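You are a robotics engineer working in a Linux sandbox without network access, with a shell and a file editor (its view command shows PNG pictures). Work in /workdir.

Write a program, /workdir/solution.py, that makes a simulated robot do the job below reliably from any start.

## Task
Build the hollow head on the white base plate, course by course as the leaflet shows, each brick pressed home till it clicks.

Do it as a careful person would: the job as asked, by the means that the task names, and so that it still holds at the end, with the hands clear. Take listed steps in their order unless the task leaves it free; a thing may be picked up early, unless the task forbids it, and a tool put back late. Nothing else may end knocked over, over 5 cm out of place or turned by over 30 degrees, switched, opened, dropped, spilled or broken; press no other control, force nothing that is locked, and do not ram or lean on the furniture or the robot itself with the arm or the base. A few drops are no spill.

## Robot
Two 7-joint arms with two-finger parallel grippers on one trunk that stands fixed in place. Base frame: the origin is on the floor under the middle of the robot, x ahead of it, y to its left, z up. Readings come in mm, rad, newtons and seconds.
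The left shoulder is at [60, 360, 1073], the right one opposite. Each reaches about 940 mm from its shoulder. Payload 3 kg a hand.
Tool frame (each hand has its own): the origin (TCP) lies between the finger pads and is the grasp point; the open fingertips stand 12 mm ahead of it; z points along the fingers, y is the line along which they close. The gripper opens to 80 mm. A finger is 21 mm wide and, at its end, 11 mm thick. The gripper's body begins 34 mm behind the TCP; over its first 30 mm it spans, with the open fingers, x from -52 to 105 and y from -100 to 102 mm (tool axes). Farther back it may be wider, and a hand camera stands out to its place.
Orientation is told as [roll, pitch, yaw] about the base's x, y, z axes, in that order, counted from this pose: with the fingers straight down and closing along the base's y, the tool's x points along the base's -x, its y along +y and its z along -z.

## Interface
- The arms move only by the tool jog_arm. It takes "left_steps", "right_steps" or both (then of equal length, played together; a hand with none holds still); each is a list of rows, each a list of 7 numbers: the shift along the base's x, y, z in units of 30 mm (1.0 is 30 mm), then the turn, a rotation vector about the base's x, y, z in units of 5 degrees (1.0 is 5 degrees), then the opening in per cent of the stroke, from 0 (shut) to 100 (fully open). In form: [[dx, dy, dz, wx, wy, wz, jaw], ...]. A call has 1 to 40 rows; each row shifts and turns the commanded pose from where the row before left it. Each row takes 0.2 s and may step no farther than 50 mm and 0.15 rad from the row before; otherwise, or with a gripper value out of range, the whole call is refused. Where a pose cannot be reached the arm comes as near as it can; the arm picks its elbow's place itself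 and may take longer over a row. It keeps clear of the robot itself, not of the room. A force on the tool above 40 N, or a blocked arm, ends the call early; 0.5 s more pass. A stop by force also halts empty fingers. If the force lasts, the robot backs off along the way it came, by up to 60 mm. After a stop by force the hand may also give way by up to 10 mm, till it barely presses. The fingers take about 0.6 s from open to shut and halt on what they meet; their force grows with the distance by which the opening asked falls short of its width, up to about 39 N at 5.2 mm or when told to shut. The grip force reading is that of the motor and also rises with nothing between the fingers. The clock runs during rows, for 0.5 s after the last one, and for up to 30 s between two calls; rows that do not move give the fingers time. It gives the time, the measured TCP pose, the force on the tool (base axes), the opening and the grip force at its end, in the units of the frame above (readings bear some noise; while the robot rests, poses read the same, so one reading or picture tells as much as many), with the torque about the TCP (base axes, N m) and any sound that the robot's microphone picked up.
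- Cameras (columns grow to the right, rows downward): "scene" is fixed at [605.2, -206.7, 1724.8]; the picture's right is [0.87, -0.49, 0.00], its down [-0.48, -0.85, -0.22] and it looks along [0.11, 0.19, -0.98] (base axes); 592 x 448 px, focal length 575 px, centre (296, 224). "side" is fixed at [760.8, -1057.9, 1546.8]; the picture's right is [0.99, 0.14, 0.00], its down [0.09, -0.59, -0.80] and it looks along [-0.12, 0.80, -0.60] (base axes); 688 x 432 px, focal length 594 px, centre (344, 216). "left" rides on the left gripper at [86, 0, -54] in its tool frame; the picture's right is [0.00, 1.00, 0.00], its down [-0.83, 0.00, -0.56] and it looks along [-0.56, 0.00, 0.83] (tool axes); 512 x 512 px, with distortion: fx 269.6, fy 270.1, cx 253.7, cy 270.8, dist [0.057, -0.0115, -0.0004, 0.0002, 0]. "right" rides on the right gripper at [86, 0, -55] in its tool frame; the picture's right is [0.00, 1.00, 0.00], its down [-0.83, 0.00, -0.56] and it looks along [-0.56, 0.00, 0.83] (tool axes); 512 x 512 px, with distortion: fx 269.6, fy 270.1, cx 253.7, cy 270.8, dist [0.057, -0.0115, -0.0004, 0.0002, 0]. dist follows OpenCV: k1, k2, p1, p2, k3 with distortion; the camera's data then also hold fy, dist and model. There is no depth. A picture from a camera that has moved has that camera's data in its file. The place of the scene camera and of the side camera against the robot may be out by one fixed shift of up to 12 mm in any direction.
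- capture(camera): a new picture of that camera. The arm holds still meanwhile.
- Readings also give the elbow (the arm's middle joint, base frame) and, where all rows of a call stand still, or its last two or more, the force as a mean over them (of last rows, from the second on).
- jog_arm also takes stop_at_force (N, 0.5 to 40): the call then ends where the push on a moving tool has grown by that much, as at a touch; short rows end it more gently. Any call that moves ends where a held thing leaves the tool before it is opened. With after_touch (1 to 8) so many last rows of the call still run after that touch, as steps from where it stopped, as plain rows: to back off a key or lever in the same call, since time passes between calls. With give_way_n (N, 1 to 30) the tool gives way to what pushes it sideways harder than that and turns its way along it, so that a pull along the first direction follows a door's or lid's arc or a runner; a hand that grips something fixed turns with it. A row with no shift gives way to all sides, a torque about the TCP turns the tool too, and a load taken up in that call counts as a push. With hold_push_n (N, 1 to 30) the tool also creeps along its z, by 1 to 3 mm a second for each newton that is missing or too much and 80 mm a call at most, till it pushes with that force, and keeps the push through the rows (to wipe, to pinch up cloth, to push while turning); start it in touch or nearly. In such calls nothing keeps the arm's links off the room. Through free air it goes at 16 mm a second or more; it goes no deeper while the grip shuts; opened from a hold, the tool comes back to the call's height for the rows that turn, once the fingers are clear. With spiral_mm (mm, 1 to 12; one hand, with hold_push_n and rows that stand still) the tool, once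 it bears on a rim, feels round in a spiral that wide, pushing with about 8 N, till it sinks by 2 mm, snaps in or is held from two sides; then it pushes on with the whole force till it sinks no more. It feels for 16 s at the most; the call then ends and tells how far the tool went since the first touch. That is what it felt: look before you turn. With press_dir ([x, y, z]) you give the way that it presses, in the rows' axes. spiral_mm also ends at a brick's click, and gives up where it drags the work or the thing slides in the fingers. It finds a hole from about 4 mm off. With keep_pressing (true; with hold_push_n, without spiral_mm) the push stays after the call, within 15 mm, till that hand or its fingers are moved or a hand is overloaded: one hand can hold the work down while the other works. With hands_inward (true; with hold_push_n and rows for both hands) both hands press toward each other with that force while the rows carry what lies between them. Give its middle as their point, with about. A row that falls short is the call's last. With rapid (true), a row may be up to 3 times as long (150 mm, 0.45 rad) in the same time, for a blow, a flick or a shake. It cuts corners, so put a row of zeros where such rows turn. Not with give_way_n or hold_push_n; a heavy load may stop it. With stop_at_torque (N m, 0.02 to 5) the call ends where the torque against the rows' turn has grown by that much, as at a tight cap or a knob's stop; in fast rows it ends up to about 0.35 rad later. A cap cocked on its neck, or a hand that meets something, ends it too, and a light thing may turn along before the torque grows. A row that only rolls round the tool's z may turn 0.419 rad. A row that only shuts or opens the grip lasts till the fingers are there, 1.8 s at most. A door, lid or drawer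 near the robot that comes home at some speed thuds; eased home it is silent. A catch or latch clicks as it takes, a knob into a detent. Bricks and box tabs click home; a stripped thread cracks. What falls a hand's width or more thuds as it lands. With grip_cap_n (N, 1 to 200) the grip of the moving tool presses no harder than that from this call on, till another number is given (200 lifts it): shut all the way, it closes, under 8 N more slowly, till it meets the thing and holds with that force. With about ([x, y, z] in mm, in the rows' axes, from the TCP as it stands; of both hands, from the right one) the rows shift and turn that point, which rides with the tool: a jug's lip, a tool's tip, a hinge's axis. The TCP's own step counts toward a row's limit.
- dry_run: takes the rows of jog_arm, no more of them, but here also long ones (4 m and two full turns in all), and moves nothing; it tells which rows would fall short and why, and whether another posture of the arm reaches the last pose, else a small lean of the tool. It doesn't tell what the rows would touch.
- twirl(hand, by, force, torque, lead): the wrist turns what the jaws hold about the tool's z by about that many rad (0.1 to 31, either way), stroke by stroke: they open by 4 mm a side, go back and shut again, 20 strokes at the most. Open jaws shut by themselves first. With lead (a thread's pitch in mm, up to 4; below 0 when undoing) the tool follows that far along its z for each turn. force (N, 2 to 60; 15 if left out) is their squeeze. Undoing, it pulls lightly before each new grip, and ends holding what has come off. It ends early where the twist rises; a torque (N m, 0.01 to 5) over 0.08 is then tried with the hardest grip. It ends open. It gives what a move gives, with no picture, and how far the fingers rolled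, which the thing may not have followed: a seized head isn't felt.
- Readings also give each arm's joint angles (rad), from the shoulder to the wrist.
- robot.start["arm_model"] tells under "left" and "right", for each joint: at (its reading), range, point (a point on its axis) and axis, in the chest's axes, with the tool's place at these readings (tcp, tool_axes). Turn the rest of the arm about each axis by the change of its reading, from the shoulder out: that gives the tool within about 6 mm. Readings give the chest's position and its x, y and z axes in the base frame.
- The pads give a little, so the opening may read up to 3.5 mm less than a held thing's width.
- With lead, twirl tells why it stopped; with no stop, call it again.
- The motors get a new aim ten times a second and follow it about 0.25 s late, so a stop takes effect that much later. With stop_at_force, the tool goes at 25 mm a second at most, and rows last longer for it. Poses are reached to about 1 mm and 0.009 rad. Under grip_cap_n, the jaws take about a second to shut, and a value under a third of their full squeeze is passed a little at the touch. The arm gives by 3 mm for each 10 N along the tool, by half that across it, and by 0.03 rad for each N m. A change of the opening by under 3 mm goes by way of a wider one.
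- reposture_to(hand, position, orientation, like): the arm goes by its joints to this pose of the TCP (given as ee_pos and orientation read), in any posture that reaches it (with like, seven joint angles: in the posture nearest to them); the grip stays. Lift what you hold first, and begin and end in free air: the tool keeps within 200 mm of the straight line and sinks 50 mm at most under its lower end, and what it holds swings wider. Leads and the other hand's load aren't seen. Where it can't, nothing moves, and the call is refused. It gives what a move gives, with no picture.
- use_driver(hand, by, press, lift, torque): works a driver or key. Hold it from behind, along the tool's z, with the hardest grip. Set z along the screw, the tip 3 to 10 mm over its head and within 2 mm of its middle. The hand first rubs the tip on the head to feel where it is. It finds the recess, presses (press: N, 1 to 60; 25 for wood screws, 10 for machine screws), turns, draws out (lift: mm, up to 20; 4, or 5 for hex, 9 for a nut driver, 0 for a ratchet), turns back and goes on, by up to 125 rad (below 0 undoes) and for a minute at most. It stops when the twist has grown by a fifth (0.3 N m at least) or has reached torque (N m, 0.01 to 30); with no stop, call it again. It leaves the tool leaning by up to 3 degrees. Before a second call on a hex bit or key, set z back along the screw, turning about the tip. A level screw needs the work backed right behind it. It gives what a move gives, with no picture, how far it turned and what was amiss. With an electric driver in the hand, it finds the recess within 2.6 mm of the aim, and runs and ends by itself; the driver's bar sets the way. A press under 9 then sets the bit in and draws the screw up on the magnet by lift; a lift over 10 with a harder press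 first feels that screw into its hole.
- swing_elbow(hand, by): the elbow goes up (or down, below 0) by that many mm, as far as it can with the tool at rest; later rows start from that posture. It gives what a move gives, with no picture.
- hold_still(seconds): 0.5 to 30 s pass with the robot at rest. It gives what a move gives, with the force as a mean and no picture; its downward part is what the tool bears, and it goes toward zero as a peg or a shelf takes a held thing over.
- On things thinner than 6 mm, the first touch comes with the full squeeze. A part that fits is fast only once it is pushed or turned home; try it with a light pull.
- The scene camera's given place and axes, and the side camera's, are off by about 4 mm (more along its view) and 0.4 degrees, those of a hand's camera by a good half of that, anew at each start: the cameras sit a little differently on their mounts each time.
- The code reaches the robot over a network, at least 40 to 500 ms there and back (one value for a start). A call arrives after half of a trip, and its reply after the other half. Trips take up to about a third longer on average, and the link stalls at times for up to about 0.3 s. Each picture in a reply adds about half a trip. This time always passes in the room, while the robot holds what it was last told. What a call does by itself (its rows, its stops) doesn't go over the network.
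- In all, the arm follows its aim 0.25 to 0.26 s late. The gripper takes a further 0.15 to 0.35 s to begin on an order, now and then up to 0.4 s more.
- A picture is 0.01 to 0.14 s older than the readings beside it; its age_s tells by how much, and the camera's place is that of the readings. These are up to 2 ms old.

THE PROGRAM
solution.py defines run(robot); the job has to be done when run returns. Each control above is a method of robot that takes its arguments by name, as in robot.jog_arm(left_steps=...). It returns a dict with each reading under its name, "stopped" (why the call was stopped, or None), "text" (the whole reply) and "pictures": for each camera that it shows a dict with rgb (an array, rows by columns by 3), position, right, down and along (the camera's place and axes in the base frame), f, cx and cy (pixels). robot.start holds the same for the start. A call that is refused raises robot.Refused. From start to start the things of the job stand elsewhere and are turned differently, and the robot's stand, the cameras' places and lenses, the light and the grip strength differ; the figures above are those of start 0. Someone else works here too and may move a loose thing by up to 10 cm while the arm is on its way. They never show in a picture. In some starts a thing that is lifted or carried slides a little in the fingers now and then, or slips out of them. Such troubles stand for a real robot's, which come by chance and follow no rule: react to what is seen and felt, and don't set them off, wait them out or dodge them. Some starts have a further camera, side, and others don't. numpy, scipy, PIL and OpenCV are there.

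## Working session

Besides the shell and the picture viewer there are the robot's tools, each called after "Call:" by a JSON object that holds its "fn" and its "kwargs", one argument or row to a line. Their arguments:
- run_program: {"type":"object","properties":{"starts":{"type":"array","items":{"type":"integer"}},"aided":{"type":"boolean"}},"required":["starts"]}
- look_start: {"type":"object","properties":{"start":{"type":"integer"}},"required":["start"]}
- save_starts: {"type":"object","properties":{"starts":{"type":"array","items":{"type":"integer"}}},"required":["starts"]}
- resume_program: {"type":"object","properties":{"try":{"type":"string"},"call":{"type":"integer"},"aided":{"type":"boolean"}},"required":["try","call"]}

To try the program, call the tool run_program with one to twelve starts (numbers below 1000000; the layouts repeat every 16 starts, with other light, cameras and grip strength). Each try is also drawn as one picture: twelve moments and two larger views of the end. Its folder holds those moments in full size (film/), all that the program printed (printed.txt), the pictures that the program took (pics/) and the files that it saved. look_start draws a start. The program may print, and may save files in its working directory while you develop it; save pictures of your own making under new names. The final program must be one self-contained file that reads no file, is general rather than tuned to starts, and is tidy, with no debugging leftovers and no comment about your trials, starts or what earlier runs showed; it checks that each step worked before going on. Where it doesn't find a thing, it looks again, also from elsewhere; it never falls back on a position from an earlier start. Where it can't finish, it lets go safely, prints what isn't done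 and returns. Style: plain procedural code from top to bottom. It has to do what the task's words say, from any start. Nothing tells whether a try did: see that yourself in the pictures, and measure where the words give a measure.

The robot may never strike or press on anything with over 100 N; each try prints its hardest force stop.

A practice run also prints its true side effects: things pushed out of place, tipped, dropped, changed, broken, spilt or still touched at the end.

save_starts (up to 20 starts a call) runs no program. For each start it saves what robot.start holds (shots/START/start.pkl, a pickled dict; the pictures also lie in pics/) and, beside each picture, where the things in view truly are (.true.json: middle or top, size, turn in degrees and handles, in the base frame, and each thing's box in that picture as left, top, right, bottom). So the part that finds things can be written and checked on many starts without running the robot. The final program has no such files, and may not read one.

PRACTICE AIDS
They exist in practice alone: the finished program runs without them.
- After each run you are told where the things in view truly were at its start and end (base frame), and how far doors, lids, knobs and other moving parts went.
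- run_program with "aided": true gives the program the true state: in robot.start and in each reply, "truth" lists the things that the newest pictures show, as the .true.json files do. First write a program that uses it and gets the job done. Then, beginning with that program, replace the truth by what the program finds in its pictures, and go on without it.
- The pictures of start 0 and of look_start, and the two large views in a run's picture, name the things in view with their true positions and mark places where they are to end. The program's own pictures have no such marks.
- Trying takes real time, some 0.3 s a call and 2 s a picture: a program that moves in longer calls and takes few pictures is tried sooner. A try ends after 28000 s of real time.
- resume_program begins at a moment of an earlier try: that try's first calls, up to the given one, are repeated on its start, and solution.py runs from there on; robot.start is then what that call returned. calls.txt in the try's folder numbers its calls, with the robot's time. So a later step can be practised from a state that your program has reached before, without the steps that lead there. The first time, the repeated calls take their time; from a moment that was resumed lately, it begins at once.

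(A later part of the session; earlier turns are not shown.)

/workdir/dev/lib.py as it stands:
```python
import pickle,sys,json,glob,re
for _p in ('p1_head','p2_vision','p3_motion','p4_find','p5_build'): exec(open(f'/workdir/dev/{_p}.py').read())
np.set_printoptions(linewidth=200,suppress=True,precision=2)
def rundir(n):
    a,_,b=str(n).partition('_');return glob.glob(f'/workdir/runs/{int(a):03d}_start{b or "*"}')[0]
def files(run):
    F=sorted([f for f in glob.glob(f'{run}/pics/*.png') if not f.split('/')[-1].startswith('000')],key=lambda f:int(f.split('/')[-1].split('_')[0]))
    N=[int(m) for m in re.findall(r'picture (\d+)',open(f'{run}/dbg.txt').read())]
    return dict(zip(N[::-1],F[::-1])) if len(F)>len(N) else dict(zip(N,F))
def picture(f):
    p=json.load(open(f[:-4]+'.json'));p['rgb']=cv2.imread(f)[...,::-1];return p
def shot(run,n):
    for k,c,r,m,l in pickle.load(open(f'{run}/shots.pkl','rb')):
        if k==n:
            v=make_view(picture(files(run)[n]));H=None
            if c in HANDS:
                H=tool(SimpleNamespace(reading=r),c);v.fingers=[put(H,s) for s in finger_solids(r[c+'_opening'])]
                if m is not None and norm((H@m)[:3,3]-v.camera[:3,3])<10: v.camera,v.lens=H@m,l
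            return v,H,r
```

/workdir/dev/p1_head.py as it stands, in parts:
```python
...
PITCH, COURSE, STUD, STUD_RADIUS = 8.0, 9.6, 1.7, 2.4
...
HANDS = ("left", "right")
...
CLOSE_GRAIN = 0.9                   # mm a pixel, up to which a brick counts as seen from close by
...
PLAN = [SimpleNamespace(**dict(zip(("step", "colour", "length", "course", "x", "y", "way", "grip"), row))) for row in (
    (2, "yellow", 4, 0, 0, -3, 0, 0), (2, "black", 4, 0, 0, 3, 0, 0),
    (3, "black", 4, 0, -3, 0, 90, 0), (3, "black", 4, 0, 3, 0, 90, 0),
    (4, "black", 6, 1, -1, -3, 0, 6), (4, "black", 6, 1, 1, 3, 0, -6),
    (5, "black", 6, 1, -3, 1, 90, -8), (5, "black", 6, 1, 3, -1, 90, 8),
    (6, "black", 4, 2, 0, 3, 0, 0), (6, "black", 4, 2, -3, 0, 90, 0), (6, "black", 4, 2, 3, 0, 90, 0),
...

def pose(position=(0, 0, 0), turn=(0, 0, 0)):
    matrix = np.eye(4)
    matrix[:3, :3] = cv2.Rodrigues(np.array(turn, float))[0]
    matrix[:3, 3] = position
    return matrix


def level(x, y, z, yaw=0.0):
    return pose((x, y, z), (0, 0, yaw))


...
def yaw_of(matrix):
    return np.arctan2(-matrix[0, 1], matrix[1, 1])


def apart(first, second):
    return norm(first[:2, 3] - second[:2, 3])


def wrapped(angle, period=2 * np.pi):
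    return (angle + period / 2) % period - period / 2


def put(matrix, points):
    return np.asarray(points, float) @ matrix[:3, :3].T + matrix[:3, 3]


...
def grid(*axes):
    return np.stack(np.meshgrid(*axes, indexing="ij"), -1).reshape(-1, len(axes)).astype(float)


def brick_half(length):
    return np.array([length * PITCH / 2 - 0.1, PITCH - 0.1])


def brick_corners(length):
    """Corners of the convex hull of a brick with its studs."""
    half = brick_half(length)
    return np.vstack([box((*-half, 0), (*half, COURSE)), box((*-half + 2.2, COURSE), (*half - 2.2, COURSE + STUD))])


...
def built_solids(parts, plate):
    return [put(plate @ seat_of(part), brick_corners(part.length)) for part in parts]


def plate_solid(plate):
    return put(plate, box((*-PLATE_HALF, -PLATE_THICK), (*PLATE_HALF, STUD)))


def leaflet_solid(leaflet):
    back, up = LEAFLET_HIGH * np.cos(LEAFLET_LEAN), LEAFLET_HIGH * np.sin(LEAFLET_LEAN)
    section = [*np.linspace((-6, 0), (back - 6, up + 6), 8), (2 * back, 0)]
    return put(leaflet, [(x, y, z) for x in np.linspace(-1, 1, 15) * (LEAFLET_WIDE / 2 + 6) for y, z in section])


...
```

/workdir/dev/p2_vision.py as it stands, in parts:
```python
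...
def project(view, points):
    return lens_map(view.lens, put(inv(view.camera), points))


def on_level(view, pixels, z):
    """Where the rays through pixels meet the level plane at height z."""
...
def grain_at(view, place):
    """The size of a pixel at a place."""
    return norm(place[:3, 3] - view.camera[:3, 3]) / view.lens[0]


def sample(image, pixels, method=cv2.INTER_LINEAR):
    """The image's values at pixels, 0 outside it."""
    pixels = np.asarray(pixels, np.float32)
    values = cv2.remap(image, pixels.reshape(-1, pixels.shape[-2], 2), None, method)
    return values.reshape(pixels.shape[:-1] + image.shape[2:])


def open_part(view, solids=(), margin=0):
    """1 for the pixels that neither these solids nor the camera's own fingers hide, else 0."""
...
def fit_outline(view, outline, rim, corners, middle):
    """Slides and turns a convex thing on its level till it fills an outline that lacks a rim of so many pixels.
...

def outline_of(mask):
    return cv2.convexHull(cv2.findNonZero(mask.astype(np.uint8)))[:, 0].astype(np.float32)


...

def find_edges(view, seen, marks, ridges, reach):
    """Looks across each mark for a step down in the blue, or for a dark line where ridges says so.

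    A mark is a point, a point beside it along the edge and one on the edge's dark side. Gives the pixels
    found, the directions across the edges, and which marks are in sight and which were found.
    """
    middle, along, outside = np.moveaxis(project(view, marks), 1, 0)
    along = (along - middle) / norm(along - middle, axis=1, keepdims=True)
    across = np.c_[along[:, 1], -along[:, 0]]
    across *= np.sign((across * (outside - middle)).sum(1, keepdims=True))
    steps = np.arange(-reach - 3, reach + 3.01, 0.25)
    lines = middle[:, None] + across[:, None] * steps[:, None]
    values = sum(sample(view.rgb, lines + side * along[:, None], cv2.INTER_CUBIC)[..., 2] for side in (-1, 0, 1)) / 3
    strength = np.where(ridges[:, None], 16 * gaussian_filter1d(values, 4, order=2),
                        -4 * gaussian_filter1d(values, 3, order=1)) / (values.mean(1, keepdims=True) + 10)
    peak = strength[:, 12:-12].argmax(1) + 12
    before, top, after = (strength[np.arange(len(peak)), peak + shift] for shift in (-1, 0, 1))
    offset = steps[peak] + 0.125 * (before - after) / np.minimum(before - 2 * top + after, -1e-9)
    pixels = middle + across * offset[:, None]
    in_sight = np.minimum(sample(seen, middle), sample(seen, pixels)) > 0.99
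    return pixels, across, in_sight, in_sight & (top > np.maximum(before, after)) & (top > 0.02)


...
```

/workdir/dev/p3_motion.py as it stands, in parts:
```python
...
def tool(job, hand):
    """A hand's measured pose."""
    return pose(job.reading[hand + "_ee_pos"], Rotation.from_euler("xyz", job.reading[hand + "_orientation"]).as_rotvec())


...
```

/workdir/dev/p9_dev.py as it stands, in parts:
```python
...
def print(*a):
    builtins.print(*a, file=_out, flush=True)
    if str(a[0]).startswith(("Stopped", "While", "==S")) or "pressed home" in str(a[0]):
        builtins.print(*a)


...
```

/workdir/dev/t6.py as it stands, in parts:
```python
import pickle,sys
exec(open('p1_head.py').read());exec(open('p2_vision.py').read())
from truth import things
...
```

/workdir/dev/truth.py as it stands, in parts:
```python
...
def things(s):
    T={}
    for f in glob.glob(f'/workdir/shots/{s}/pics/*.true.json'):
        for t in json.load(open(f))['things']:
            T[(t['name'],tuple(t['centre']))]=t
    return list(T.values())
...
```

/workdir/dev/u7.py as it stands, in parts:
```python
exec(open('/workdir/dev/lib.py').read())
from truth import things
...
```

```bash
cd /workdir/runs; awk '/== part 6/,/== part 8/' 020_start12/dbg.txt | grep -v "^   plate\|^    " | cut -c1-160 | grep -v "^right_\|^left \|^chest";  awk '/== part 7/,/== part 8/' 020_start3/dbg.txt | grep -v "^   plate\|^    " | cut -c1-160| grep -v "^right_\|^left \|^chest"; awk '/== part 14/,/== part 16/' 020_start12/dbg.txt | grep -v "^   plate\|^    " | cut -c1-160| grep -v "^right_\|^left \|^chest"; grep -h "gripped" 020*/dbg.txt | awk '{print $3}' | sort -n | uniq -c | tr '\n' ' ' | cut -c1-600
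```

```text
== part 6 black 6 call 194 t 348.7 loose 10 12:30:00
  picture 196 left
  seen black 6 [592.71 346.18] 81.0 0.54 opening 66.0
   settled 3 [ 0.21  0.18 -0.24] [-0.78 -4.94 -0.49]
  gripped 46.6 31.5 [ -0.38  -0.02 -15.24]
  put down at [587.33 350.21 739.66]
  picture 208 left
  seen black 6 [585.9  350.24] 161.2 0.62 opening 34.0
   settled 2 [0.78 0.57 0.16] [ 1.26 -2.53 -3.25]
  gripped 14.3 31.7 [ -7.38   0.75 -15.46]
  picture 215 left
  plate [598.87  48.23] -22.58 end 0.7799999999999976
   ! stopped in row 9 (left hand): the force on the tool changed by as much as was asked; the commanded pose now lies on the row's line, as far along as the too
   short [-1.97 -1.71 -2.9  -0.   -0.    0.  ] 
  picture 220 left
  plate [599.21  47.75] -22.62 end -0.06000000000000316
  picture 224 left
  picture 226 left
  picture 228 left
  picture 230 left
  picture 232 left
  picture 234 left
   ! None click
  clicked; bias [ 0.04 -0.01]
== part 7 black 6 call 241 t 435.3 loose 9 12:31:49
  picture 243 left
  seen black 4 [770.16  55.76] 102.8 0.51 opening 50.0
   settled 1 [ 0.46 -0.34  0.16] [-1.95 -0.45 -6.47]
  gripped 30.2 32.2 [  0.37  -0.46 -14.74]
  put down at [743.33  38.21 739.66]
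  sweep
  picture 253 scene
  picture 254 side
   short [ 0.74 -3.29 -1.02  0.   -0.   -0.  ] 0
  picture 256 left
  seen black 6 [779.7  -18.08] 5.2 0.46 opening 34.0
   settled 2 [-0.4  -0.38  0.08] [ 0.5  -5.42  0.63]
  gripped 14.8 31.9 [ -3.82  -0.35 -16.31]
  put down at [743.33   2.21 739.66]
   ! stopped in row 12 (left hand): the force on the tool changed by as much as was asked; the commanded pose now lies on the row's line, as far along as the to
   short [-0.96 -0.31 -5.6  -0.   -0.    0.  ] 
  picture 267 left
  seen black 6 [742.64   2.49] 4.5 0.54 opening 34.0
   settled 0 [ 0.97 -0.24 -0.34] [-0.24  2.99 -5.46]
  gripped 14.5 32.0 [  8.89  -0.46 -16.07]
  picture 272 left
  plate [601.05  46.59] -22.94 end 0.8599999999999977
  picture 276 left
  picture 278 left
   ! None click
  clicked; bias [-0.01 -0.07]
== part 8 black 4 call 285 t 522.4 loose 10 12:33:28
== part 7 black 6 call 203 t 360.2 loose 11 12:30:14
  picture 206 left
  seen black 6 [622.53 209.74] 161.2 0.46 opening 66.0
   settled 1 [-0.67  0.24  0.41] [-1.68  4.48  0.46]
  gripped 46.6 35.1 [  6.71  -0.65 -16.32]
  put down at [602.69 172.46 740.05]
   short [ 3.2  0.   2.7  0.  -0.  -0. ] orce: 0.0
  picture 217 right
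   not there
  picture 219 right
  seen black 4 [ 735.02 -182.07] 98.3 0.41 opening 34.0
   settled 2 [ 0.32 -0.47  0.15] [ 2.68  2.41 -2.22]
  gripped 14.7 34.8 [ -0.68  -0.29 -14.75]
  put down at [ 734.69 -163.54  740.05]
  picture 230 right
  seen black 4 [301.23 126.33] 15.0 0.33 opening 34.0
   settled 1 [ 0.03 -0.17 -0.35] [ 0.52 -1.93  1.8 ]
  gripped 14.4 35.0 [ -0.08  -0.22 -15.35]
  put down at [350.69 184.46 740.05]
  sweep
  picture 240 scene
  picture 241 side
  picture 243 right
  seen black 6 [528.42 112.6 ] 13.5 0.51 opening 34.0
   settled 1 [-0.    0.27 -0.55] [-3.93 -5.06  0.63]
  gripped 14.7 35.5 [ -7.85   0.27 -16.08]
  picture 249 right
  plate [538.32 -13.99] -56.96 end 0.6599999999999975
  picture 253 right
  picture 255 right
  picture 257 right
  picture 259 right
  picture 261 right
   ! None click
  clicked; bias [0.07 0.01]
== part 8 black 4 call 267 t 484.4 loose 10 12:32:29
== part 14 black 4 call 430 t 764.5 loose 4 12:38:36
  picture 433 right
  seen black 4 [ 711.77 -153.39] 33.0 0.41 opening 34.0
   settled 3 [-0.03  0.21 -0.24] [ 1.68  1.09 -0.04]
  gripped 14.8 31.7 [  0.09   0.22 -15.34]
  put down at [683.33 -93.79 739.66]
   short [ 2.53 -0.09  2.46 -0.01 -0.   -0.  ] _grip_force: 0.0
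  picture 446 left
  seen black 4 [686.78 -92.33] 39.0 0.52 opening 34.0
   settled 1 [-0.62  0.67  0.06] [ 1.85  4.07 -1.32]
  gripped 14.6 31.3 [  0.46   1.11 -15.55]
  picture 452 left
  plate [601.05  48.  ] -23.24 end 1.8599999999999985
  picture 454 left
  plate [600.71  48.22] -23.34 end 1.8599999999999985
  put down at [671.33 -57.79 739.66]
  picture 461 left
  seen black 4 [672.11 -58.31] 153.7 0.59 opening 34.0
   settled 3 [-0.09 -0.21  0.56] [-0.86 -6.27  0.85]
  gripped 14.5 32.0 [  0.02  -0.25 -15.14]
  picture 469 left
  plate [600.96  47.98] -23.27 end 0.5799999999999974
  picture 475 left
  picture 477 left
  picture 479 left
  picture 481 left
   ! None click
  clicked; bias [-0.05  0.1 ]
== part 15 black 4 call 488 t 872.2 loose 3 12:40:49
  picture 491 right
  seen black 4 [808.67 -83.8 ] 115.5 0.48 opening 34.0
  picture 493 right
  seen black 4 [810.41 -79.38] 116.2 0.47 opening 50.0
   settled 1 [-0.69 -0.08 -0.02] [-2.88 -0.79  3.93]
  gripped 30.7 32.0 [  4.2   -0.15 -16.53]
  put down at [731.33 -21.79 739.66]
  picture 504 left
  seen black 4 [727.06 -23.33] 123.0 0.55 opening 34.0
   settled 5 [0.66 0.07 0.36] [2.02 6.08 2.15]
  gripped 14.6 31.8 [  0.23   0.53 -15.15]
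  picture 514 left
  plate [601.89  47.33] -23.4 end 0.6599999999999975
  picture 518 left
  picture 520 left
  picture 522 left
  picture 524 left
  picture 526 left
   ! None click
  clicked; bias [-0.02 -0.01]
== part 16 yellow 3 call 534 t 962.2 loose 2 12:42:46
      1 21.2       1 21.3       1 21.5       2 21.6       5 21.7       4 21.8       4 21.9       6 22.0       6 22.1       1 22.2       5 22.3       2 22.4       1 22.5       1 31.3       1 31.4       1 31.5       3 31.7       5 31.8       3 31.9       3 32.0       3 32.2       1 32.4       2 32.5       1 34.4       2 34.5       1 34.6       1 34.7       3 34.8       1 34.9       4 35.0       4 35.1       1 35.2       1 35.3       2 35.4       1 35.5 
```

```bash
cd /workdir/dev; cat > u8.py <<'E'
exec(open('/workdir/dev/lib.py').read())
for rn in sys.argv[1:]:
    run=rundir(rn);F=files(run);D={h:[] for h in HANDS}
    for k,c,r,m,l in pickle.load(open(f'{run}/shots.pkl','rb')):
        if c in HANDS:
            p=json.load(open(F[k][:-4]+'.json'));H=tool(SimpleNamespace(reading=r),c)
            D[c].append((k,*put(inv(H),p['position'])))
    for c in HANDS:
        if D[c]:
            A=np.array(D[c]);e=A[:,1:]-np.median(A[:,1:],0);n=norm(e,axis=1)
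            print(rn,c,len(A),np.percentile(n,[50,90,99]),[(int(A[i,0]),e[i]) for i in np.argsort(-n)[:4]])
E
python3 u8.py 20_12 20_3 20_5 20_14; grep -n -A3 -B3 "short" ../runs/020_start12/dbg.txt | grep -v "^.*right_\|chest" | cut -c1-150 | head -60; tail -30 ../runs/020_start12/calls.txt | cut -c1-220; cat ../runs/020_start12/pics/$(ls ../runs/020_start12/pics | grep json | tail -1)
```

```text
20_12 left 132 [0.54 1.44 1.9 ] [(196, array([ 1.23, -1.6 , -0.37])), (558, array([ 1.44, -1.27, -0.13])), (581, array([ 1.31, -1.29,  0.1 ])), (574, array([ 1.34, -1.17, -0.17]))]
20_12 right 3 [1.04 1.1  1.12] [(493, array([ 0.  , -1.11,  0.12])), (433, array([-1.04,  0.  ,  0.  ])), (491, array([ 0.45,  0.03, -0.37]))]
20_3 left 1 [0. 0. 0.] [(206, array([0., 0., 0.]))]
20_3 right 118 [0.76 1.11 1.3 ] [(449, array([-1.05, -0.85, -0.09])), (159, array([-0.49,  1.2 ,  0.17])), (467, array([-0.6 , -1.15,  0.08])), (18, array([-0.52,  1.18,  0.06]))]
20_5 right 107 [0.56 1.02 1.18] [(441, array([-0.89,  0.8 , -0.24])), (357, array([-0.63,  0.99, -0.01])), (28, array([-0.33, -1.13,  0.  ])), (326, array([-1.07,  0.28, -0.37]))]
20_14 right 113 [0.59 0.83 1.32] [(205, array([-0.98,  0.93,  0.04])), (28, array([-1.31,  0.2 ,  0.2 ])), (430, array([0.65, 1.04, 0.1 ])), (26, array([-1.06,  0.3 ,  0.43]))]
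168-    eased [-1.31  0.31  0.85] [-0.02  0.3  -0.33]
169-  clicked; bias [ 0.09 -0.03]
170-== part 5 black 6 call 161 t 291.3 loose 11 12:28:43
171:   short [-1.95 -2.72  2.46  0.01  0.    0.  ] _grip_force: 0.0
174-left joints allow a turn about the tool's z of: [3.665, -3.491]
--
226-   plate [-0.15  0.82 -0.09] [ 0.19  0.06 10.4 ] [1.   1.   1.   1.   0.92] 436 0.23
227-  plate [598.87  48.23] -22.58 end 0.7799999999999976
228-   ! stopped in row 9 (left hand): the force on the tool changed by as much as was asked; the commanded pose now lies on the row's line, as far al
229:   short [-1.97 -1.71 -2.9  -0.   -0.    0.  ] 
230-  picture 220 left
231-   plate [ 0.5  -0.32  0.16] [-0.7  -0.4  -0.76] [1.   1.   1.   1.   0.89] 434 0.22
232-  plate [599.21  47.75] -22.62 end -0.06000000000000316
--
264-  sweep
265-  picture 253 scene
266-  picture 254 side
267:   short [ 0.74 -3.29 -1.02  0.   -0.   -0.  ] 0
--
277-  gripped 14.8 31.9 [ -3.82  -0.35 -16.31]
278-  put down at [743.33   2.21 739.66]
279-   ! stopped in row 12 (left hand): the force on the tool changed by as much as was asked; the commanded pose now lies on the row's line, as far a
280:   short [-0.96 -0.31 -5.6  -0.   -0.    0.  ] 
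281-  picture 267 left
282-  seen black 6 [742.64   2.49] 4.5 0.54 opening 34.0
283-   settled 0 [ 0.97 -0.24 -0.34] [-0.24  2.99 -5.46]
--
417-  seen black 2 [449.53 359.62] 69.0 0.37 opening 34.0
418-   settled 1 [ 0.13  0.42 -0.04] [-1.87  0.71 -5.52]
419-  gripped 14.7 31.8 [  0.01   0.47 -18.64]
420:   short [-0.43  4.7  -1.14 -0.    0.    0.  ] _grip_force: 0.0
423-left joints allow a turn about the tool's z of: [4.363, -2.443]
--
426-  picture 408 left
427-   plate [-0.97 -0.52  0.08] [-1.27 -2.45 -4.35] [1.   1.   0.   1.   0.83] 296 0.19
428-  plate [600.32  46.89] -23.43 end 0.2599999999999971
429:   short [ 0.47 -4.86 -0.14 -0.    0.    0.01] 0
--
455-   settled 3 [-0.03  0.21 -0.24] [ 1.68  1.09 -0.04]
456-  gripped 14.8 31.7 [  0.09   0.22 -15.34]
457-  put down at [683.33 -93.79 739.66]
458:   short [ 2.53 -0.09  2.46 -0.01 -0.   -0.  ] _grip_force: 0.0
461-left joints allow a turn about the tool's z of: [5.236, -0.698]
--
600-  sweep
601-  picture 597 scene
602-  picture 598 side
603:   short [-0.4  -1.91  4.16 -0.    0.    0.  ] grip_force: 0.1
606-left joints allow a turn about the tool's z of: [2.793, -4.014]
--
609-  picture 600 left
610-   not there
611-  sweep
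612:   short [-1.4  2.2 -4.3 -0.   0.  -0. ] t_grip_force: 0.1
615-left joints allow a turn about the tool's z of: [4.189, -1.92]
572 1038.0 s capture
573 1041.6 s jog_arm
574 1041.9 s capture
575 1048.1 s jog_arm
576 1048.4 s capture
577 1048.9 s capture
578 1053.5 s jog_arm
579 1053.7 s capture
580 1057.5 s jog_arm
581 1057.8 s capture
582 1064.0 s jog_arm
583 1064.3 s capture
584 1064.8 s capture
585 1069.4 s jog_arm
586 1069.7 s capture
587 1073.3 s jog_arm
588 1073.6 s capture
589 1079.8 s jog_arm
590 1080.0 s capture
591 1080.6 s capture
592 1085.3 s jog_arm
593 1085.6 s capture
594 1089.2 s jog_arm
595 1089.4 s capture
596 1095.6 s jog_arm
597 1095.9 s capture
598 1096.4 s capture
599 1100.9 s jog_arm
600 1101.2 s capture
601 1106.0 s jog_arm
{"position": [705.1, 260.9, 865.7], "right": [0.993, -0.1187, 0.002], "down": [-0.0994, -0.8219, 0.5609], "along": [-0.0649, -0.5571, -0.8279], "f": 269.6, "cx": 253.7, "cy": 270.8, "fy": 270.1, "dist": [0.057, -0.0115, -0.0004, 0.0002, 0], "model": "radial", "age_s": 0.091}
```

```bash
cd /workdir/dev; cat > u8.py <<'E'
exec(open('/workdir/dev/lib.py').read())
for rn in sys.argv[1:]:
    run=rundir(rn);F=files(run);D={h:[] for h in HANDS}
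    for k,c,r,m,l in pickle.load(open(f'{run}/shots.pkl','rb')):
        if c in HANDS:
            p=json.load(open(F[k][:-4]+'.json'));H=tool(SimpleNamespace(reading=r),c)
            D[c].append((k,np.c_[H[:3,:3],np.eye(3)],np.array(p['position'])-H[:3,3]))
    for c in HANDS:
        if len(D[c])>20:
            A=np.vstack([d[1] for d in D[c]]);b=np.concatenate([d[2] for d in D[c]]);x=np.linalg.lstsq(A,b,rcond=1e-2)[0]
            e=(b-A@x).reshape(-1,3);n=norm(e,axis=1)
            print(rn,c,x,np.percentile(n,[50,90,99]),[(D[c][i][0],e[i]) for i in np.argsort(-n)[:4]])
E
python3 u8.py 20_12 20_3 20_5 20_14
```

```text
20_12 left [-85.63  -0.02  54.51  -0.46   0.92   0.38] [0.25 0.41 0.51] [(514, array([0.07, 0.41, 0.41])), (300, array([ 0.27, -0.43, -0.08])), (196, array([ 0.15,  0.31, -0.36])), (44, array([-0.38, -0.32,  0.01]))]
20_3 right [-85.61  -0.01  54.41   0.67   0.75  -0.17] [0.25 0.44 0.7 ] [(99, array([-0.2 , -0.07,  0.87])), (374, array([-0.39, -0.22, -0.55])), (24, array([-0.53, -0.33,  0.08])), (217, array([-0.27, -0.37, -0.27]))]
20_5 right [-85.64   0.02  54.53   0.31   0.69  -0.23] [0.24 0.43 0.62] [(357, array([0.63, 0.44, 0.02])), (441, array([ 0.3 ,  0.5 , -0.22])), (332, array([ 0.52,  0.09, -0.02])), (326, array([-0.19,  0.3 , -0.34]))]
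20_14 right [-85.67   0.01  54.93   0.37  -0.57  -0.59] [0.27 0.44 0.65] [(430, array([0.51, 0.68, 0.09])), (28, array([ 0.38, -0.5 ,  0.19])), (61, array([-0.48,  0.31, -0.07])), (6, array([ 0.29, -0.46, -0.14]))]
```

```bash
cd /workdir/dev; cat > u9.py <<'E'
exec(open('/workdir/dev/lib.py').read())
I=[]
for a in sys.argv[1:]:
    rn,n=a.split(':');view,H,r=shot(rundir(rn),int(n))
    soft=np.log(cv2.GaussianBlur(view.rgb,(0,0),0.8)+20)
    g=np.sqrt((cv2.Sobel(soft,-1,1,0)**2+cv2.Sobel(soft,-1,0,1)**2).max(2))/8
    c=np.s_[205:335,190:320]
    print(a,np.percentile(g,[25,50,75]).round(4)*100)
    row=[view.rgb[c][...,::-1].astype('u1'),cv2.applyColorMap((np.clip(g[c]/.15,0,1)*255).astype('u1'),cv2.COLORMAP_JET)]
    I.append(cv2.resize(np.hstack(row),None,fx=2.2,fy=2.2,interpolation=0))
I+=[I[0]*0]*(-len(I)%3)
cv2.imwrite('../view/a.png',np.vstack([np.hstack(I[k:k+3]) for k in range(0,len(I),3)]))
E
grep -B1 "seen yellow" ../runs/020_start{3,5,14}/dbg.txt | grep picture | awk '{print $1,$3}' | tr '\n' ' '; python3 u9.py 20_12:558 20_12:567 20_12:600 20_12:565 20_12:131 20_12:243 20_3:206 20_3:391 20_3:28 20_5:28 20_14:28 18:192
```

```text
../runs/020_start3/dbg.txt- 28 ../runs/020_start3/dbg.txt- 346 ../runs/020_start3/dbg.txt- 368 ../runs/020_start3/dbg.txt- 485 ../runs/020_start3/dbg.txt- 506 ../runs/020_start5/dbg.txt- 28 ../runs/020_start5/dbg.txt- 271 ../runs/020_start5/dbg.txt- 303 ../runs/020_start5/dbg.txt- 411 ../runs/020_start5/dbg.txt- 435 ../runs/020_start14/dbg.txt- 28 ../runs/020_start14/dbg.txt- 304 ../runs/020_start14/dbg.txt- 327 ../runs/020_start14/dbg.txt- 337 ../runs/020_start14/dbg.txt- 339 ../runs/020_start14/dbg.txt- 451 ../runs/020_start14/dbg.txt- 473 20_12:558 [0.32 0.56 1.31]
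20_12:567 [0.32 0.56 1.33]
20_12:600 [0.3  0.51 1.01]
20_12:565 [0.25 0.44 1.25]
20_12:131 [0.34 0.75 2.05]
20_12:243 [0.28 0.54 1.56]
20_3:206 [0.31 0.62 2.18]
20_3:391 [0.35 0.58 1.11]
20_3:28 [0.3  0.51 1.04]
20_5:28 [0.3  0.47 0.9 ]
20_14:28 [0.33 0.56 1.41]
18:192 [0.28 0.53 1.86]
```

View /workdir/view/a.png

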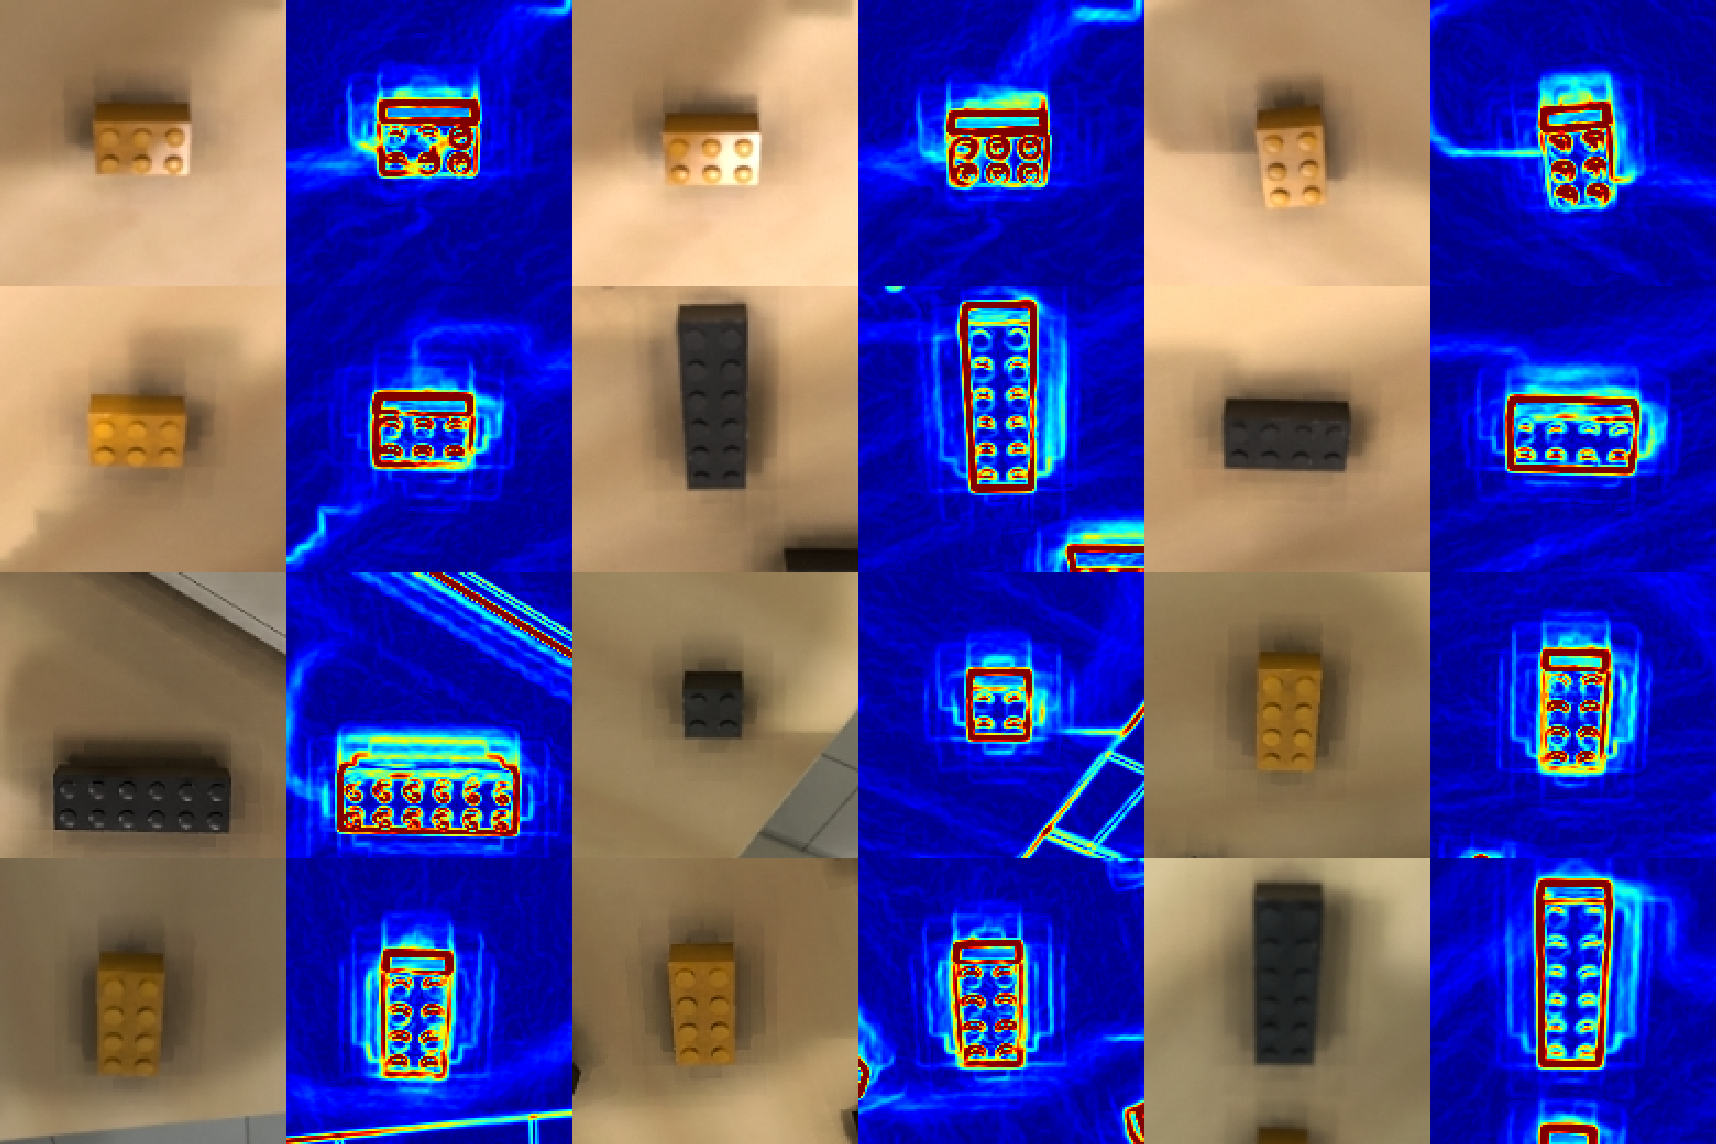

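```bash
cd /workdir/dev; python3 - <<'E'
s=open('p2_vision.py').read()
a=s.index('def outline_of');b=s.index('def find_edges')
new='''def blobs_of(mask, thinnest):
    """The solid patches of a mask, without its thin lines."""
    mask = binary_fill_holes(cv2.morphologyEx(mask.astype(np.uint8), cv2.MORPH_CLOSE, np.ones((3, 3))))
    mask = cv2.morphologyEx(mask.astype(np.uint8), cv2.MORPH_OPEN, np.ones((thinnest, thinnest)))
    count, labels, stats, _ = cv2.connectedComponentsWithStats(mask)
    return [labels == label for label in range(1, count) if 25 < stats[label, cv2.CC_STAT_AREA] < 30000]


def sharp_edges(view):
    soft = np.log(cv2.GaussianBlur(view.rgb, (0, 0), 0.8) + 20)
    slopes = [(125 * cv2.Sobel(soft, -1, *way)).astype(np.int16) for way in ((1, 0), (0, 1))]
    return cv2.Canny(*slopes, LOW, HIGH, L2gradient=True) > 0


def search_bricks(view, table, solids=()):
    """The bricks that lie on bare wood in a picture.

    From close by, their sharp edges show them best, since glare and mirrored wood spoil their colours.
    """
    seen, inside = open_part(view, solids) > 0, open_part(view, solids, 1) > 0
    wood = ((abs(view.warmth - view.wood) < 0.2) & (view.light > 3.9) & seen).astype(np.float32)
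    weight = cv2.GaussianBlur(wood, (0, 0), 12) + 1e-4
    warmer = view.warmth - (cv2.GaussianBlur(view.warmth * wood, (0, 0), 12) + 1e-4 * view.wood) / weight
    lighter = view.light - (cv2.GaussianBlur(view.light * wood, (0, 0), 12) + 1e-4 * 5) / weight
    bare = (abs(view.warmth - view.wood) < 0.14) & (view.light > np.average(view.light, weights=wood + 1e-9) - 0.9)
    black = (warmer < -0.25) | ((lighter < -0.85) & (warmer < 0.25))
    yellow = (warmer > 0.27) & (lighter > -1.1)
    edged = sharp_edges(view) | (cv2.erode((yellow | (warmer < -0.25)).astype(np.uint8), np.ones((3, 3))) > 0)
    bricks = []
    for mask, thinnest, rim, coarsest in ((edged, 7, 0, CLOSE_GRAIN), (black, 3, 1.5, 2.6), (yellow, 3, 0.4, 2.6)):
        for blob in blobs_of(mask & seen, thinnest):
            outline = cv2.convexHull(cv2.findNonZero(blob.astype(np.uint8)))[:, 0].astype(np.float32)
            middle, sides, _ = cv2.minAreaRect(on_level(view, outline, table + COURSE / 2)[:, :2].astype(np.float32))
            spot = pose((*middle, table))
            inner, outer = (cv2.dilate(blob.astype(np.uint8), np.ones((size, size))) for size in (5, 11))
            grain = grain_at(view, spot)
            if (min(sides) < 9 or max(sides) > 90 or grain > coarsest or not inside[blob].all()
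                    or bare[outer > inner].mean() < 0.6 or blob.sum() < 0.75 * cv2.contourArea(outline)
                    or any(apart(brick.pose, spot) < 14 for brick in bricks)):
                continue
            colour = "yellow" if yellow[blob].mean() > 0.4 * black[blob].mean() else "black"
            fits = {length: fit_outline(view, outline, rim, brick_corners(length), spot[:3, 3])
                    for length in {part.length for part in PLAN if part.colour == colour}}
            length = min(fits, key=lambda length: fits[length][1])
            place, misfit = fits[length]
            if misfit < max(1.2, 1.0 / grain):
                bricks.append(SimpleNamespace(colour=colour, length=length, pose=place, grain=grain))
                bricks[-1].misfit, bricks[-1].kind = misfit, thinnest  #DBG
    return bricks


LOW, HIGH = 75, 120
'''
open('p2_vision.py','w').write(s[:a]+new+s[b:])
E
cat > u7.py <<'E'
exec(open('/workdir/dev/lib.py').read())
from truth import things
for a in sys.argv:
    if '=' in a: exec(a)
E_=[];M=[];miss=[];cnt={3:0,7:0}
for rn in [a for a in sys.argv[1:] if a[0].isdigit()]:
  for run in ([rundir(rn)] if '_' in rn else glob.glob(f'/workdir/runs/{int(rn):03d}_*')):
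    T=things(int(run.split('start')[1])%16)
    L=open(run+'/dbg.txt').read().split('\n')
    for i,l in enumerate(L[:-1]):
        if 'picture' in l and ('seen' in L[i+1] or 'not there' in L[i+1]):
            n=int(l.split()[1]);view,H,r=shot(run,n);tag=f"{run.split('/')[-1].replace('_start','_').lstrip('0')}:{n}"
            under=H[:3,3]-H[:3,2]*60;B=search_bricks(view,740);hit=False
            for b in B:
                m=min(T,key=lambda t:norm(t['centre'][:2]-b.pose[:2,3]));e=(b.pose[:2,3]-m['centre'][:2])@H[:2,:2]
                if b.grain<.9:
                    cnt[b.kind]+=1
                    if norm(e)<6 and (m['size'][0]!=8*b.length or b.colour not in m['name']): print('WRONG',tag,b.colour,b.length,m['name'],b.kind,round(b.misfit,2),round(b.grain,2))
                    if norm(b.pose[:2,3]-under[:2])<22:
                        hit=True;M.append((round(b.misfit,2),tag,b.kind))
                        if norm(e)<3: E_.append(e)
            if not hit: miss.append(tag)
print(cnt,'err',np.mean(E_,0),np.std(E_,0),'miss',miss);print(np.median([m[0] for m in M]),sorted(M)[-8:],[m for m in M if m[2]==3])
E
time python3 u7.py 20 18 17 | sed 's/np.float64//g'
```

```text
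{3: 32, 7: 189} err [-0.23 -0.05] [0.45 0.35] miss ['20_12:140', '20_12:558', '20_12:574', '20_12:588', '20_12:595', '20_12:600', '20_3:206', '20_3:217', '20_14:414']
0.435 [((0.8), '18_6:192', 7), ((0.81), '20_12:581', 7), ((0.94), '20_12:579', 3), ((1.03), '20_12:593', 3), ((1.11), '20_12:586', 3), ((1.16), '20_12:572', 3), ((1.32), '20_12:493', 7), ((1.41), '20_12:563', 3)] [((1.41), '20_12:563', 3), ((1.16), '20_12:572', 3), ((0.94), '20_12:579', 3), ((1.11), '20_12:586', 3), ((1.03), '20_12:593', 3)]
real	0m26.017s
user	0m24.904s
sys	0m1.763s
```

```bash
cd /workdir/dev; python3 - <<'E'
s=open('p2_vision.py').read()
a=s.index('def blobs_of');b=s.index('def find_edges')
new='''def edge_field(view):
    """For each pixel, how sharp an edge it lies on (0 to 1) and the edge's direction, as a vector of twice the angle."""
    soft = np.log(cv2.GaussianBlur(view.rgb, (0, 0), 0.8) + 20)
    slopes = (cv2.Sobel(soft, -1, 1, 0) + 1j * cv2.Sobel(soft, -1, 0, 1)) / 8
    doubled = -(slopes ** 2).sum(2)
    doubled /= abs(doubled) + 0.09 ** 2
    return np.dstack([doubled.real, doubled.imag]).astype(np.float32)


def brick_marks(length, eye):
    """Points on the edges of a brick that an eye sees, the edges' directions, and which of them are on studs."""
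    half, marks = brick_half(length), []
    for axis, side in itertools.product((0, 1), (-1, 1)):
        along, out = np.eye(3)[axis], side * half[1 - axis] * np.eye(3)[1 - axis]
        for z in (COURSE, 0) if (eye - 2 * out) @ out > 0 else (COURSE,):
            marks += [(*(out + far * along + (0, 0, z)), *along, 0) for far in np.arange(1 - half[axis], half[axis], 2)]
    for x, y, angle in grid(np.arange(length) - (length - 1) / 2, (-0.5, 0.5), np.arange(6) * np.pi / 3):
        cos, sin = np.cos(angle), np.sin(angle)
        marks.append((x * PITCH + STUD_RADIUS * cos, y * PITCH + STUD_RADIUS * sin, COURSE + STUD / 2, -sin, cos, 0, 1))
    marks = np.array(marks)
    return marks[:, :3], marks[:, 3:6], marks[:, 6] > 0


def fit_brick(view, field, spot, length):
    """Lays a brick's edges and studs on those in a picture near a spot; gives its pose and a score, 0 for none."""
    yaws = np.radians(np.arange(0, 90 if length == 2 else 180, 5))
    for step, count, blur in ((1.25, 11, 1.2), (0.4, 3, 0.6), (0.15, 2, 0.6)):
        soft, trials = cv2.GaussianBlur(field, (0, 0), blur), []
        shifts = step * grid(np.arange(-count, count + 1), np.arange(-count, count + 1), [0])
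        moves = project(view, spot + shifts) - project(view, spot)
        for yaw in yaws:
            place = level(*spot, yaw)
            points, ways, studs = brick_marks(length, put(inv(place), view.camera[:3, 3]))
            pixels = project(view, put(place, points))
            twice = 2 * np.angle((project(view, put(place, points + 0.1 * ways)) - pixels) @ (1, 1j))
            values = sample(soft, pixels + moves[:, None])
            matches = values[..., 0] * np.cos(twice) + values[..., 1] * np.sin(twice)
            best = matches.sum(1).argmax()
            trials.append(((matches[best] - 0.2).sum(), yaw, shifts[best], matches[best]))
            trials[-1] += (matches[best][~studs].mean(), matches[best][studs].mean())
        score, yaw, shift, _, on_edges, on_studs = max(trials, key=lambda trial: trial[0])
        spot, yaws = spot + shift, yaw + np.radians(step) * np.linspace(-3, 3, 7)
    STATS.append((length, round(score, 1), round(on_edges, 2), round(on_studs, 2)))  #DBG
    return level(*spot, yaw), score * (on_edges > 0.4 and on_studs > 0.1)


def search_bricks(view, table, solids=(), guesses=()):
    """The bricks that lie on bare wood in a picture.

    Far ones are told by their coloured patches. Near ones are told by their edges, since glare spoils the colours.
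    """
    seen, inside = open_part(view, solids) > 0, open_part(view, solids, 1)
    wood = ((abs(view.warmth - view.wood) < 0.2) & (view.light > 3.9) & seen).astype(np.float32)
    weight = cv2.GaussianBlur(wood, (0, 0), 12) + 1e-4
    warmer = view.warmth - (cv2.GaussianBlur(view.warmth * wood, (0, 0), 12) + 1e-4 * view.wood) / weight
    lighter = view.light - (cv2.GaussianBlur(view.light * wood, (0, 0), 12) + 1e-4 * 5) / weight
    bare = (abs(view.warmth - view.wood) < 0.14) & (view.light > np.average(view.light, weights=wood + 1e-9) - 0.9)
    masks = {"black": (warmer < -0.25) | ((lighter < -0.85) & (warmer < 0.25)), "yellow": (warmer > 0.27) & (lighter > -1.1)}
    lengths = {colour: sorted({part.length for part in PLAN if part.colour == colour}) for colour in masks}
    bricks, near = [], []
    for colour, rim in (("black", 1.5), ("yellow", 0.4)):
        mask = cv2.morphologyEx((masks[colour] & seen).astype(np.uint8), cv2.MORPH_CLOSE, np.ones((3, 3)))
        mask = cv2.morphologyEx(binary_fill_holes(mask).astype(np.uint8), cv2.MORPH_OPEN, np.ones((3, 3)))
        count, labels, stats, _ = cv2.connectedComponentsWithStats(mask)
        for label in np.flatnonzero((stats[1:, cv2.CC_STAT_AREA] > 25) & (stats[1:, cv2.CC_STAT_AREA] < 30000)) + 1:
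            blob = (labels == label).astype(np.uint8)
            outline = cv2.convexHull(cv2.findNonZero(blob))[:, 0].astype(np.float32)
            middle, sides, _ = cv2.minAreaRect(on_level(view, outline, table + COURSE / 2)[:, :2].astype(np.float32))
            spot = np.r_[middle, table]
            grain = grain_at(view, pose(spot))
            ring = cv2.dilate(blob, np.ones((11, 11))) > cv2.dilate(blob, np.ones((5, 5)))
            if grain < CLOSE_GRAIN and 9 < max(sides) < 110:
                near.append(spot)
            elif (CLOSE_GRAIN < grain < 2.6 and 9 < min(sides) and max(sides) < 90 and inside[blob > 0].all()
                  and bare[ring].mean() > 0.6 and blob.sum() > 0.75 * cv2.contourArea(outline)):
                misfit, length, place = min((misfit, length, place) for length in lengths[colour] for place, misfit
                                            in [fit_outline(view, outline, rim, brick_corners(length), spot)])
                if misfit < max(1.2, 1.4 / grain):
                    bricks.append(SimpleNamespace(colour=colour, length=length, pose=place, grain=grain))
                    bricks[-1].misfit = misfit  #DBG
    field = edge_field(view) * inside[..., None]
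    for spot in near + [place[:3, 3] for place in guesses if grain_at(view, place) < CLOSE_GRAIN]:
        if any(apart(brick.pose, pose(spot)) < 12 for brick in bricks):
            continue
        fits = {length: fit_brick(view, field, spot, length) for length in {part.length for part in PLAN}}
        length = max(fits, key=lambda length: fits[length][1])
        place, score = fits[length]
        half = brick_half(length)
        body = project(view, put(place, grid(np.linspace(-1, 1, 13) * half[0], np.linspace(-1, 1, 7) * half[1], (2, 5, 9))))
        around = project(view, put(place, grid(np.linspace(-1, 1, 13) * (half[0] + 5), np.linspace(-1, 1, 7) * half[1], (0, 9))))
        shares = {colour: sample(mask.astype(np.float32), body).mean() for colour, mask in masks.items()}
        colour = "yellow" if shares["yellow"] > 0.3 * shares["black"] else "black"
        STATS.append((colour, shares, STATS[-4:]))  #DBG
        if (score > 0 and length in lengths[colour] and sample(inside, around).all()
                and all(apart(brick.pose, place) > 12 for brick in bricks)):
            bricks.append(SimpleNamespace(colour=colour, length=length, pose=place, grain=grain_at(view, pose(spot))))
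            bricks[-1].misfit, bricks[-1].stats = score, STATS[-1]  #DBG
    return bricks


STATS = []  #DBG
'''
open('p2_vision.py','w').write(s[:a]+new+s[b:])
E
cat > u7.py <<'E'
exec(open('/workdir/dev/lib.py').read())
from truth import things
import time
E_=[];M=[];miss=[];cnt=0;tt=[]
for rn in [a for a in sys.argv[1:] if a[0].isdigit()]:
  for run in ([rundir(rn)] if '_' in rn else glob.glob(f'/workdir/runs/{int(rn):03d}_*')):
    T=things(int(run.split('start')[1])%16)
    L=open(run+'/dbg.txt').read().split('\n');st=None
    for i,l in enumerate(L[:-1]):
        if l.startswith('== part'): st=pickle.load(open(f'{run}/state{l.split()[2]}.pkl','rb'))
        if 'picture' in l and ('seen' in L[i+1] or 'not there' in L[i+1]):
            n=int(l.split()[1]);view,H,r=shot(run,n);tag=f"{run.split('/')[-1].replace('_start','_').lstrip('0')}:{n}"
            solids=[plate_solid(st['plate']),leaflet_solid(st['leaflet'])]+built_solids(st['built'],st['plate'])
            under=H[:3,3]-H[:3,2]*60;t=time.time();B=search_bricks(view,740,solids);hit=False;tt.append(time.time()-t)
            for b in B:
                m=min(T,key=lambda t:norm(t['centre'][:2]-b.pose[:2,3]));e=(b.pose[:2,3]-m['centre'][:2])@H[:2,:2]
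                if hasattr(b,'stats'):
                    cnt+=1;S=sorted(b.stats[2],key=lambda x:-x[1])
                    if norm(e)<6 and (m['size'][0]!=8*b.length or b.colour not in m['name']): print('WRONG',tag,b.colour,b.length,m['name'],b.stats,round(b.grain,2))
                    M.append((S[0][2],S[0][3],round(S[1][1]/S[0][1],2),round(float(b.stats[1]['yellow']),2),round(float(b.stats[1]['black']),2),b.colour,tag,round(b.grain,2)))
                    if norm(b.pose[:2,3]-under[:2])<22:
                        hit=True
                        if norm(e)<3: E_.append((*e,np.degrees(wrapped(yaw_of(b.pose)-np.radians(m['yaw']),np.pi/2))))
            if not hit: miss.append(tag)
M=[tuple(round(float(x),2) if not isinstance(x,str) else x for x in m) for m in M]
print(cnt,'err',np.mean(E_,0),np.std(E_,0),'miss',miss,'time',np.mean(tt),max(tt))
print('edges',sorted(M)[:5]);print('studs',sorted(M,key=lambda m:m[1])[:5]);print('second',sorted(M,key=lambda m:-m[2])[:5])
print('yellow',sorted([m for m in M if m[5]=='yellow'],key=lambda m:m[3]-.3*m[4])[:3]);print('black',sorted([m for m in M if m[5]=='black'],key=lambda m:-m[3]+.3*m[4])[:3])
E
time python3 u7.py 20 | sed 's/np.float64//g'
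```

```text
192 err [-0.57 -0.07 -0.12] [0.77 0.35 0.51] miss ['20_12:140', '20_3:206', '20_3:217', '20_3:391', '20_14:414'] time 2.645546688753016 7.368486404418945
edges [(0.44, 0.24, 0.78, 0.66, 0.0, 'yellow', '20_12:572', 0.57), (0.45, 0.27, 0.8, 0.65, 0.0, 'yellow', '20_12:563', 0.57), (0.46, 0.23, 0.76, 0.73, 0.0, 'yellow', '20_12:593', 0.57), (0.46, 0.33, 0.81, 0.6, 0.0, 'yellow', '20_12:600', 0.56), (0.46, 0.36, 0.95, 0.97, 0.0, 'yellow', '20_5:49', 0.78)]
studs [(0.7, 0.13, 0.47, 0.0, 0.66, 'black', '20_12:287', 0.55), (0.71, 0.14, 0.63, 0.0, 0.69, 'black', '20_12:243', 0.58), (0.7, 0.14, 0.64, 0.0, 0.72, 'black', '20_12:314', 0.58), (0.71, 0.15, 0.65, 0.0, 0.74, 'black', '20_5:209', 0.58), (0.7, 0.15, 0.79, 0.0, 0.77, 'black', '20_5:321', 0.59)]
second [(0.5, 0.23, 0.99, 0.78, 0.0, 'yellow', '20_12:536', 0.58), (0.5, 0.27, 0.97, 0.79, 0.0, 'yellow', '20_3:485', 0.61), (0.46, 0.36, 0.95, 0.97, 0.0, 'yellow', '20_5:49', 0.78), (0.63, 0.32, 0.95, 0.98, 0.0, 'yellow', '20_14:339', 0.73), (0.63, 0.31, 0.95, 0.96, 0.0, 'yellow', '20_14:451', 0.59)]
yellow [(0.58, 0.48, 0.72, 0.38, 0.17, 'yellow', '20_12:588', 0.58), (0.59, 0.48, 0.74, 0.39, 0.16, 'yellow', '20_12:574', 0.59), (0.58, 0.44, 0.74, 0.41, 0.13, 'yellow', '20_12:595', 0.59)]
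black [(0.66, 0.24, 0.94, 0.0, 0.49, 'black', '20_14:205', 0.82), (0.64, 0.25, 0.68, 0.0, 0.64, 'black', '20_12:256', 0.54), (0.65, 0.25, 0.65, 0.0, 0.65, 'black', '20_12:54', 0.61)]
real	4m35.039s
user	4m18.881s
sys	0m15.221s
```

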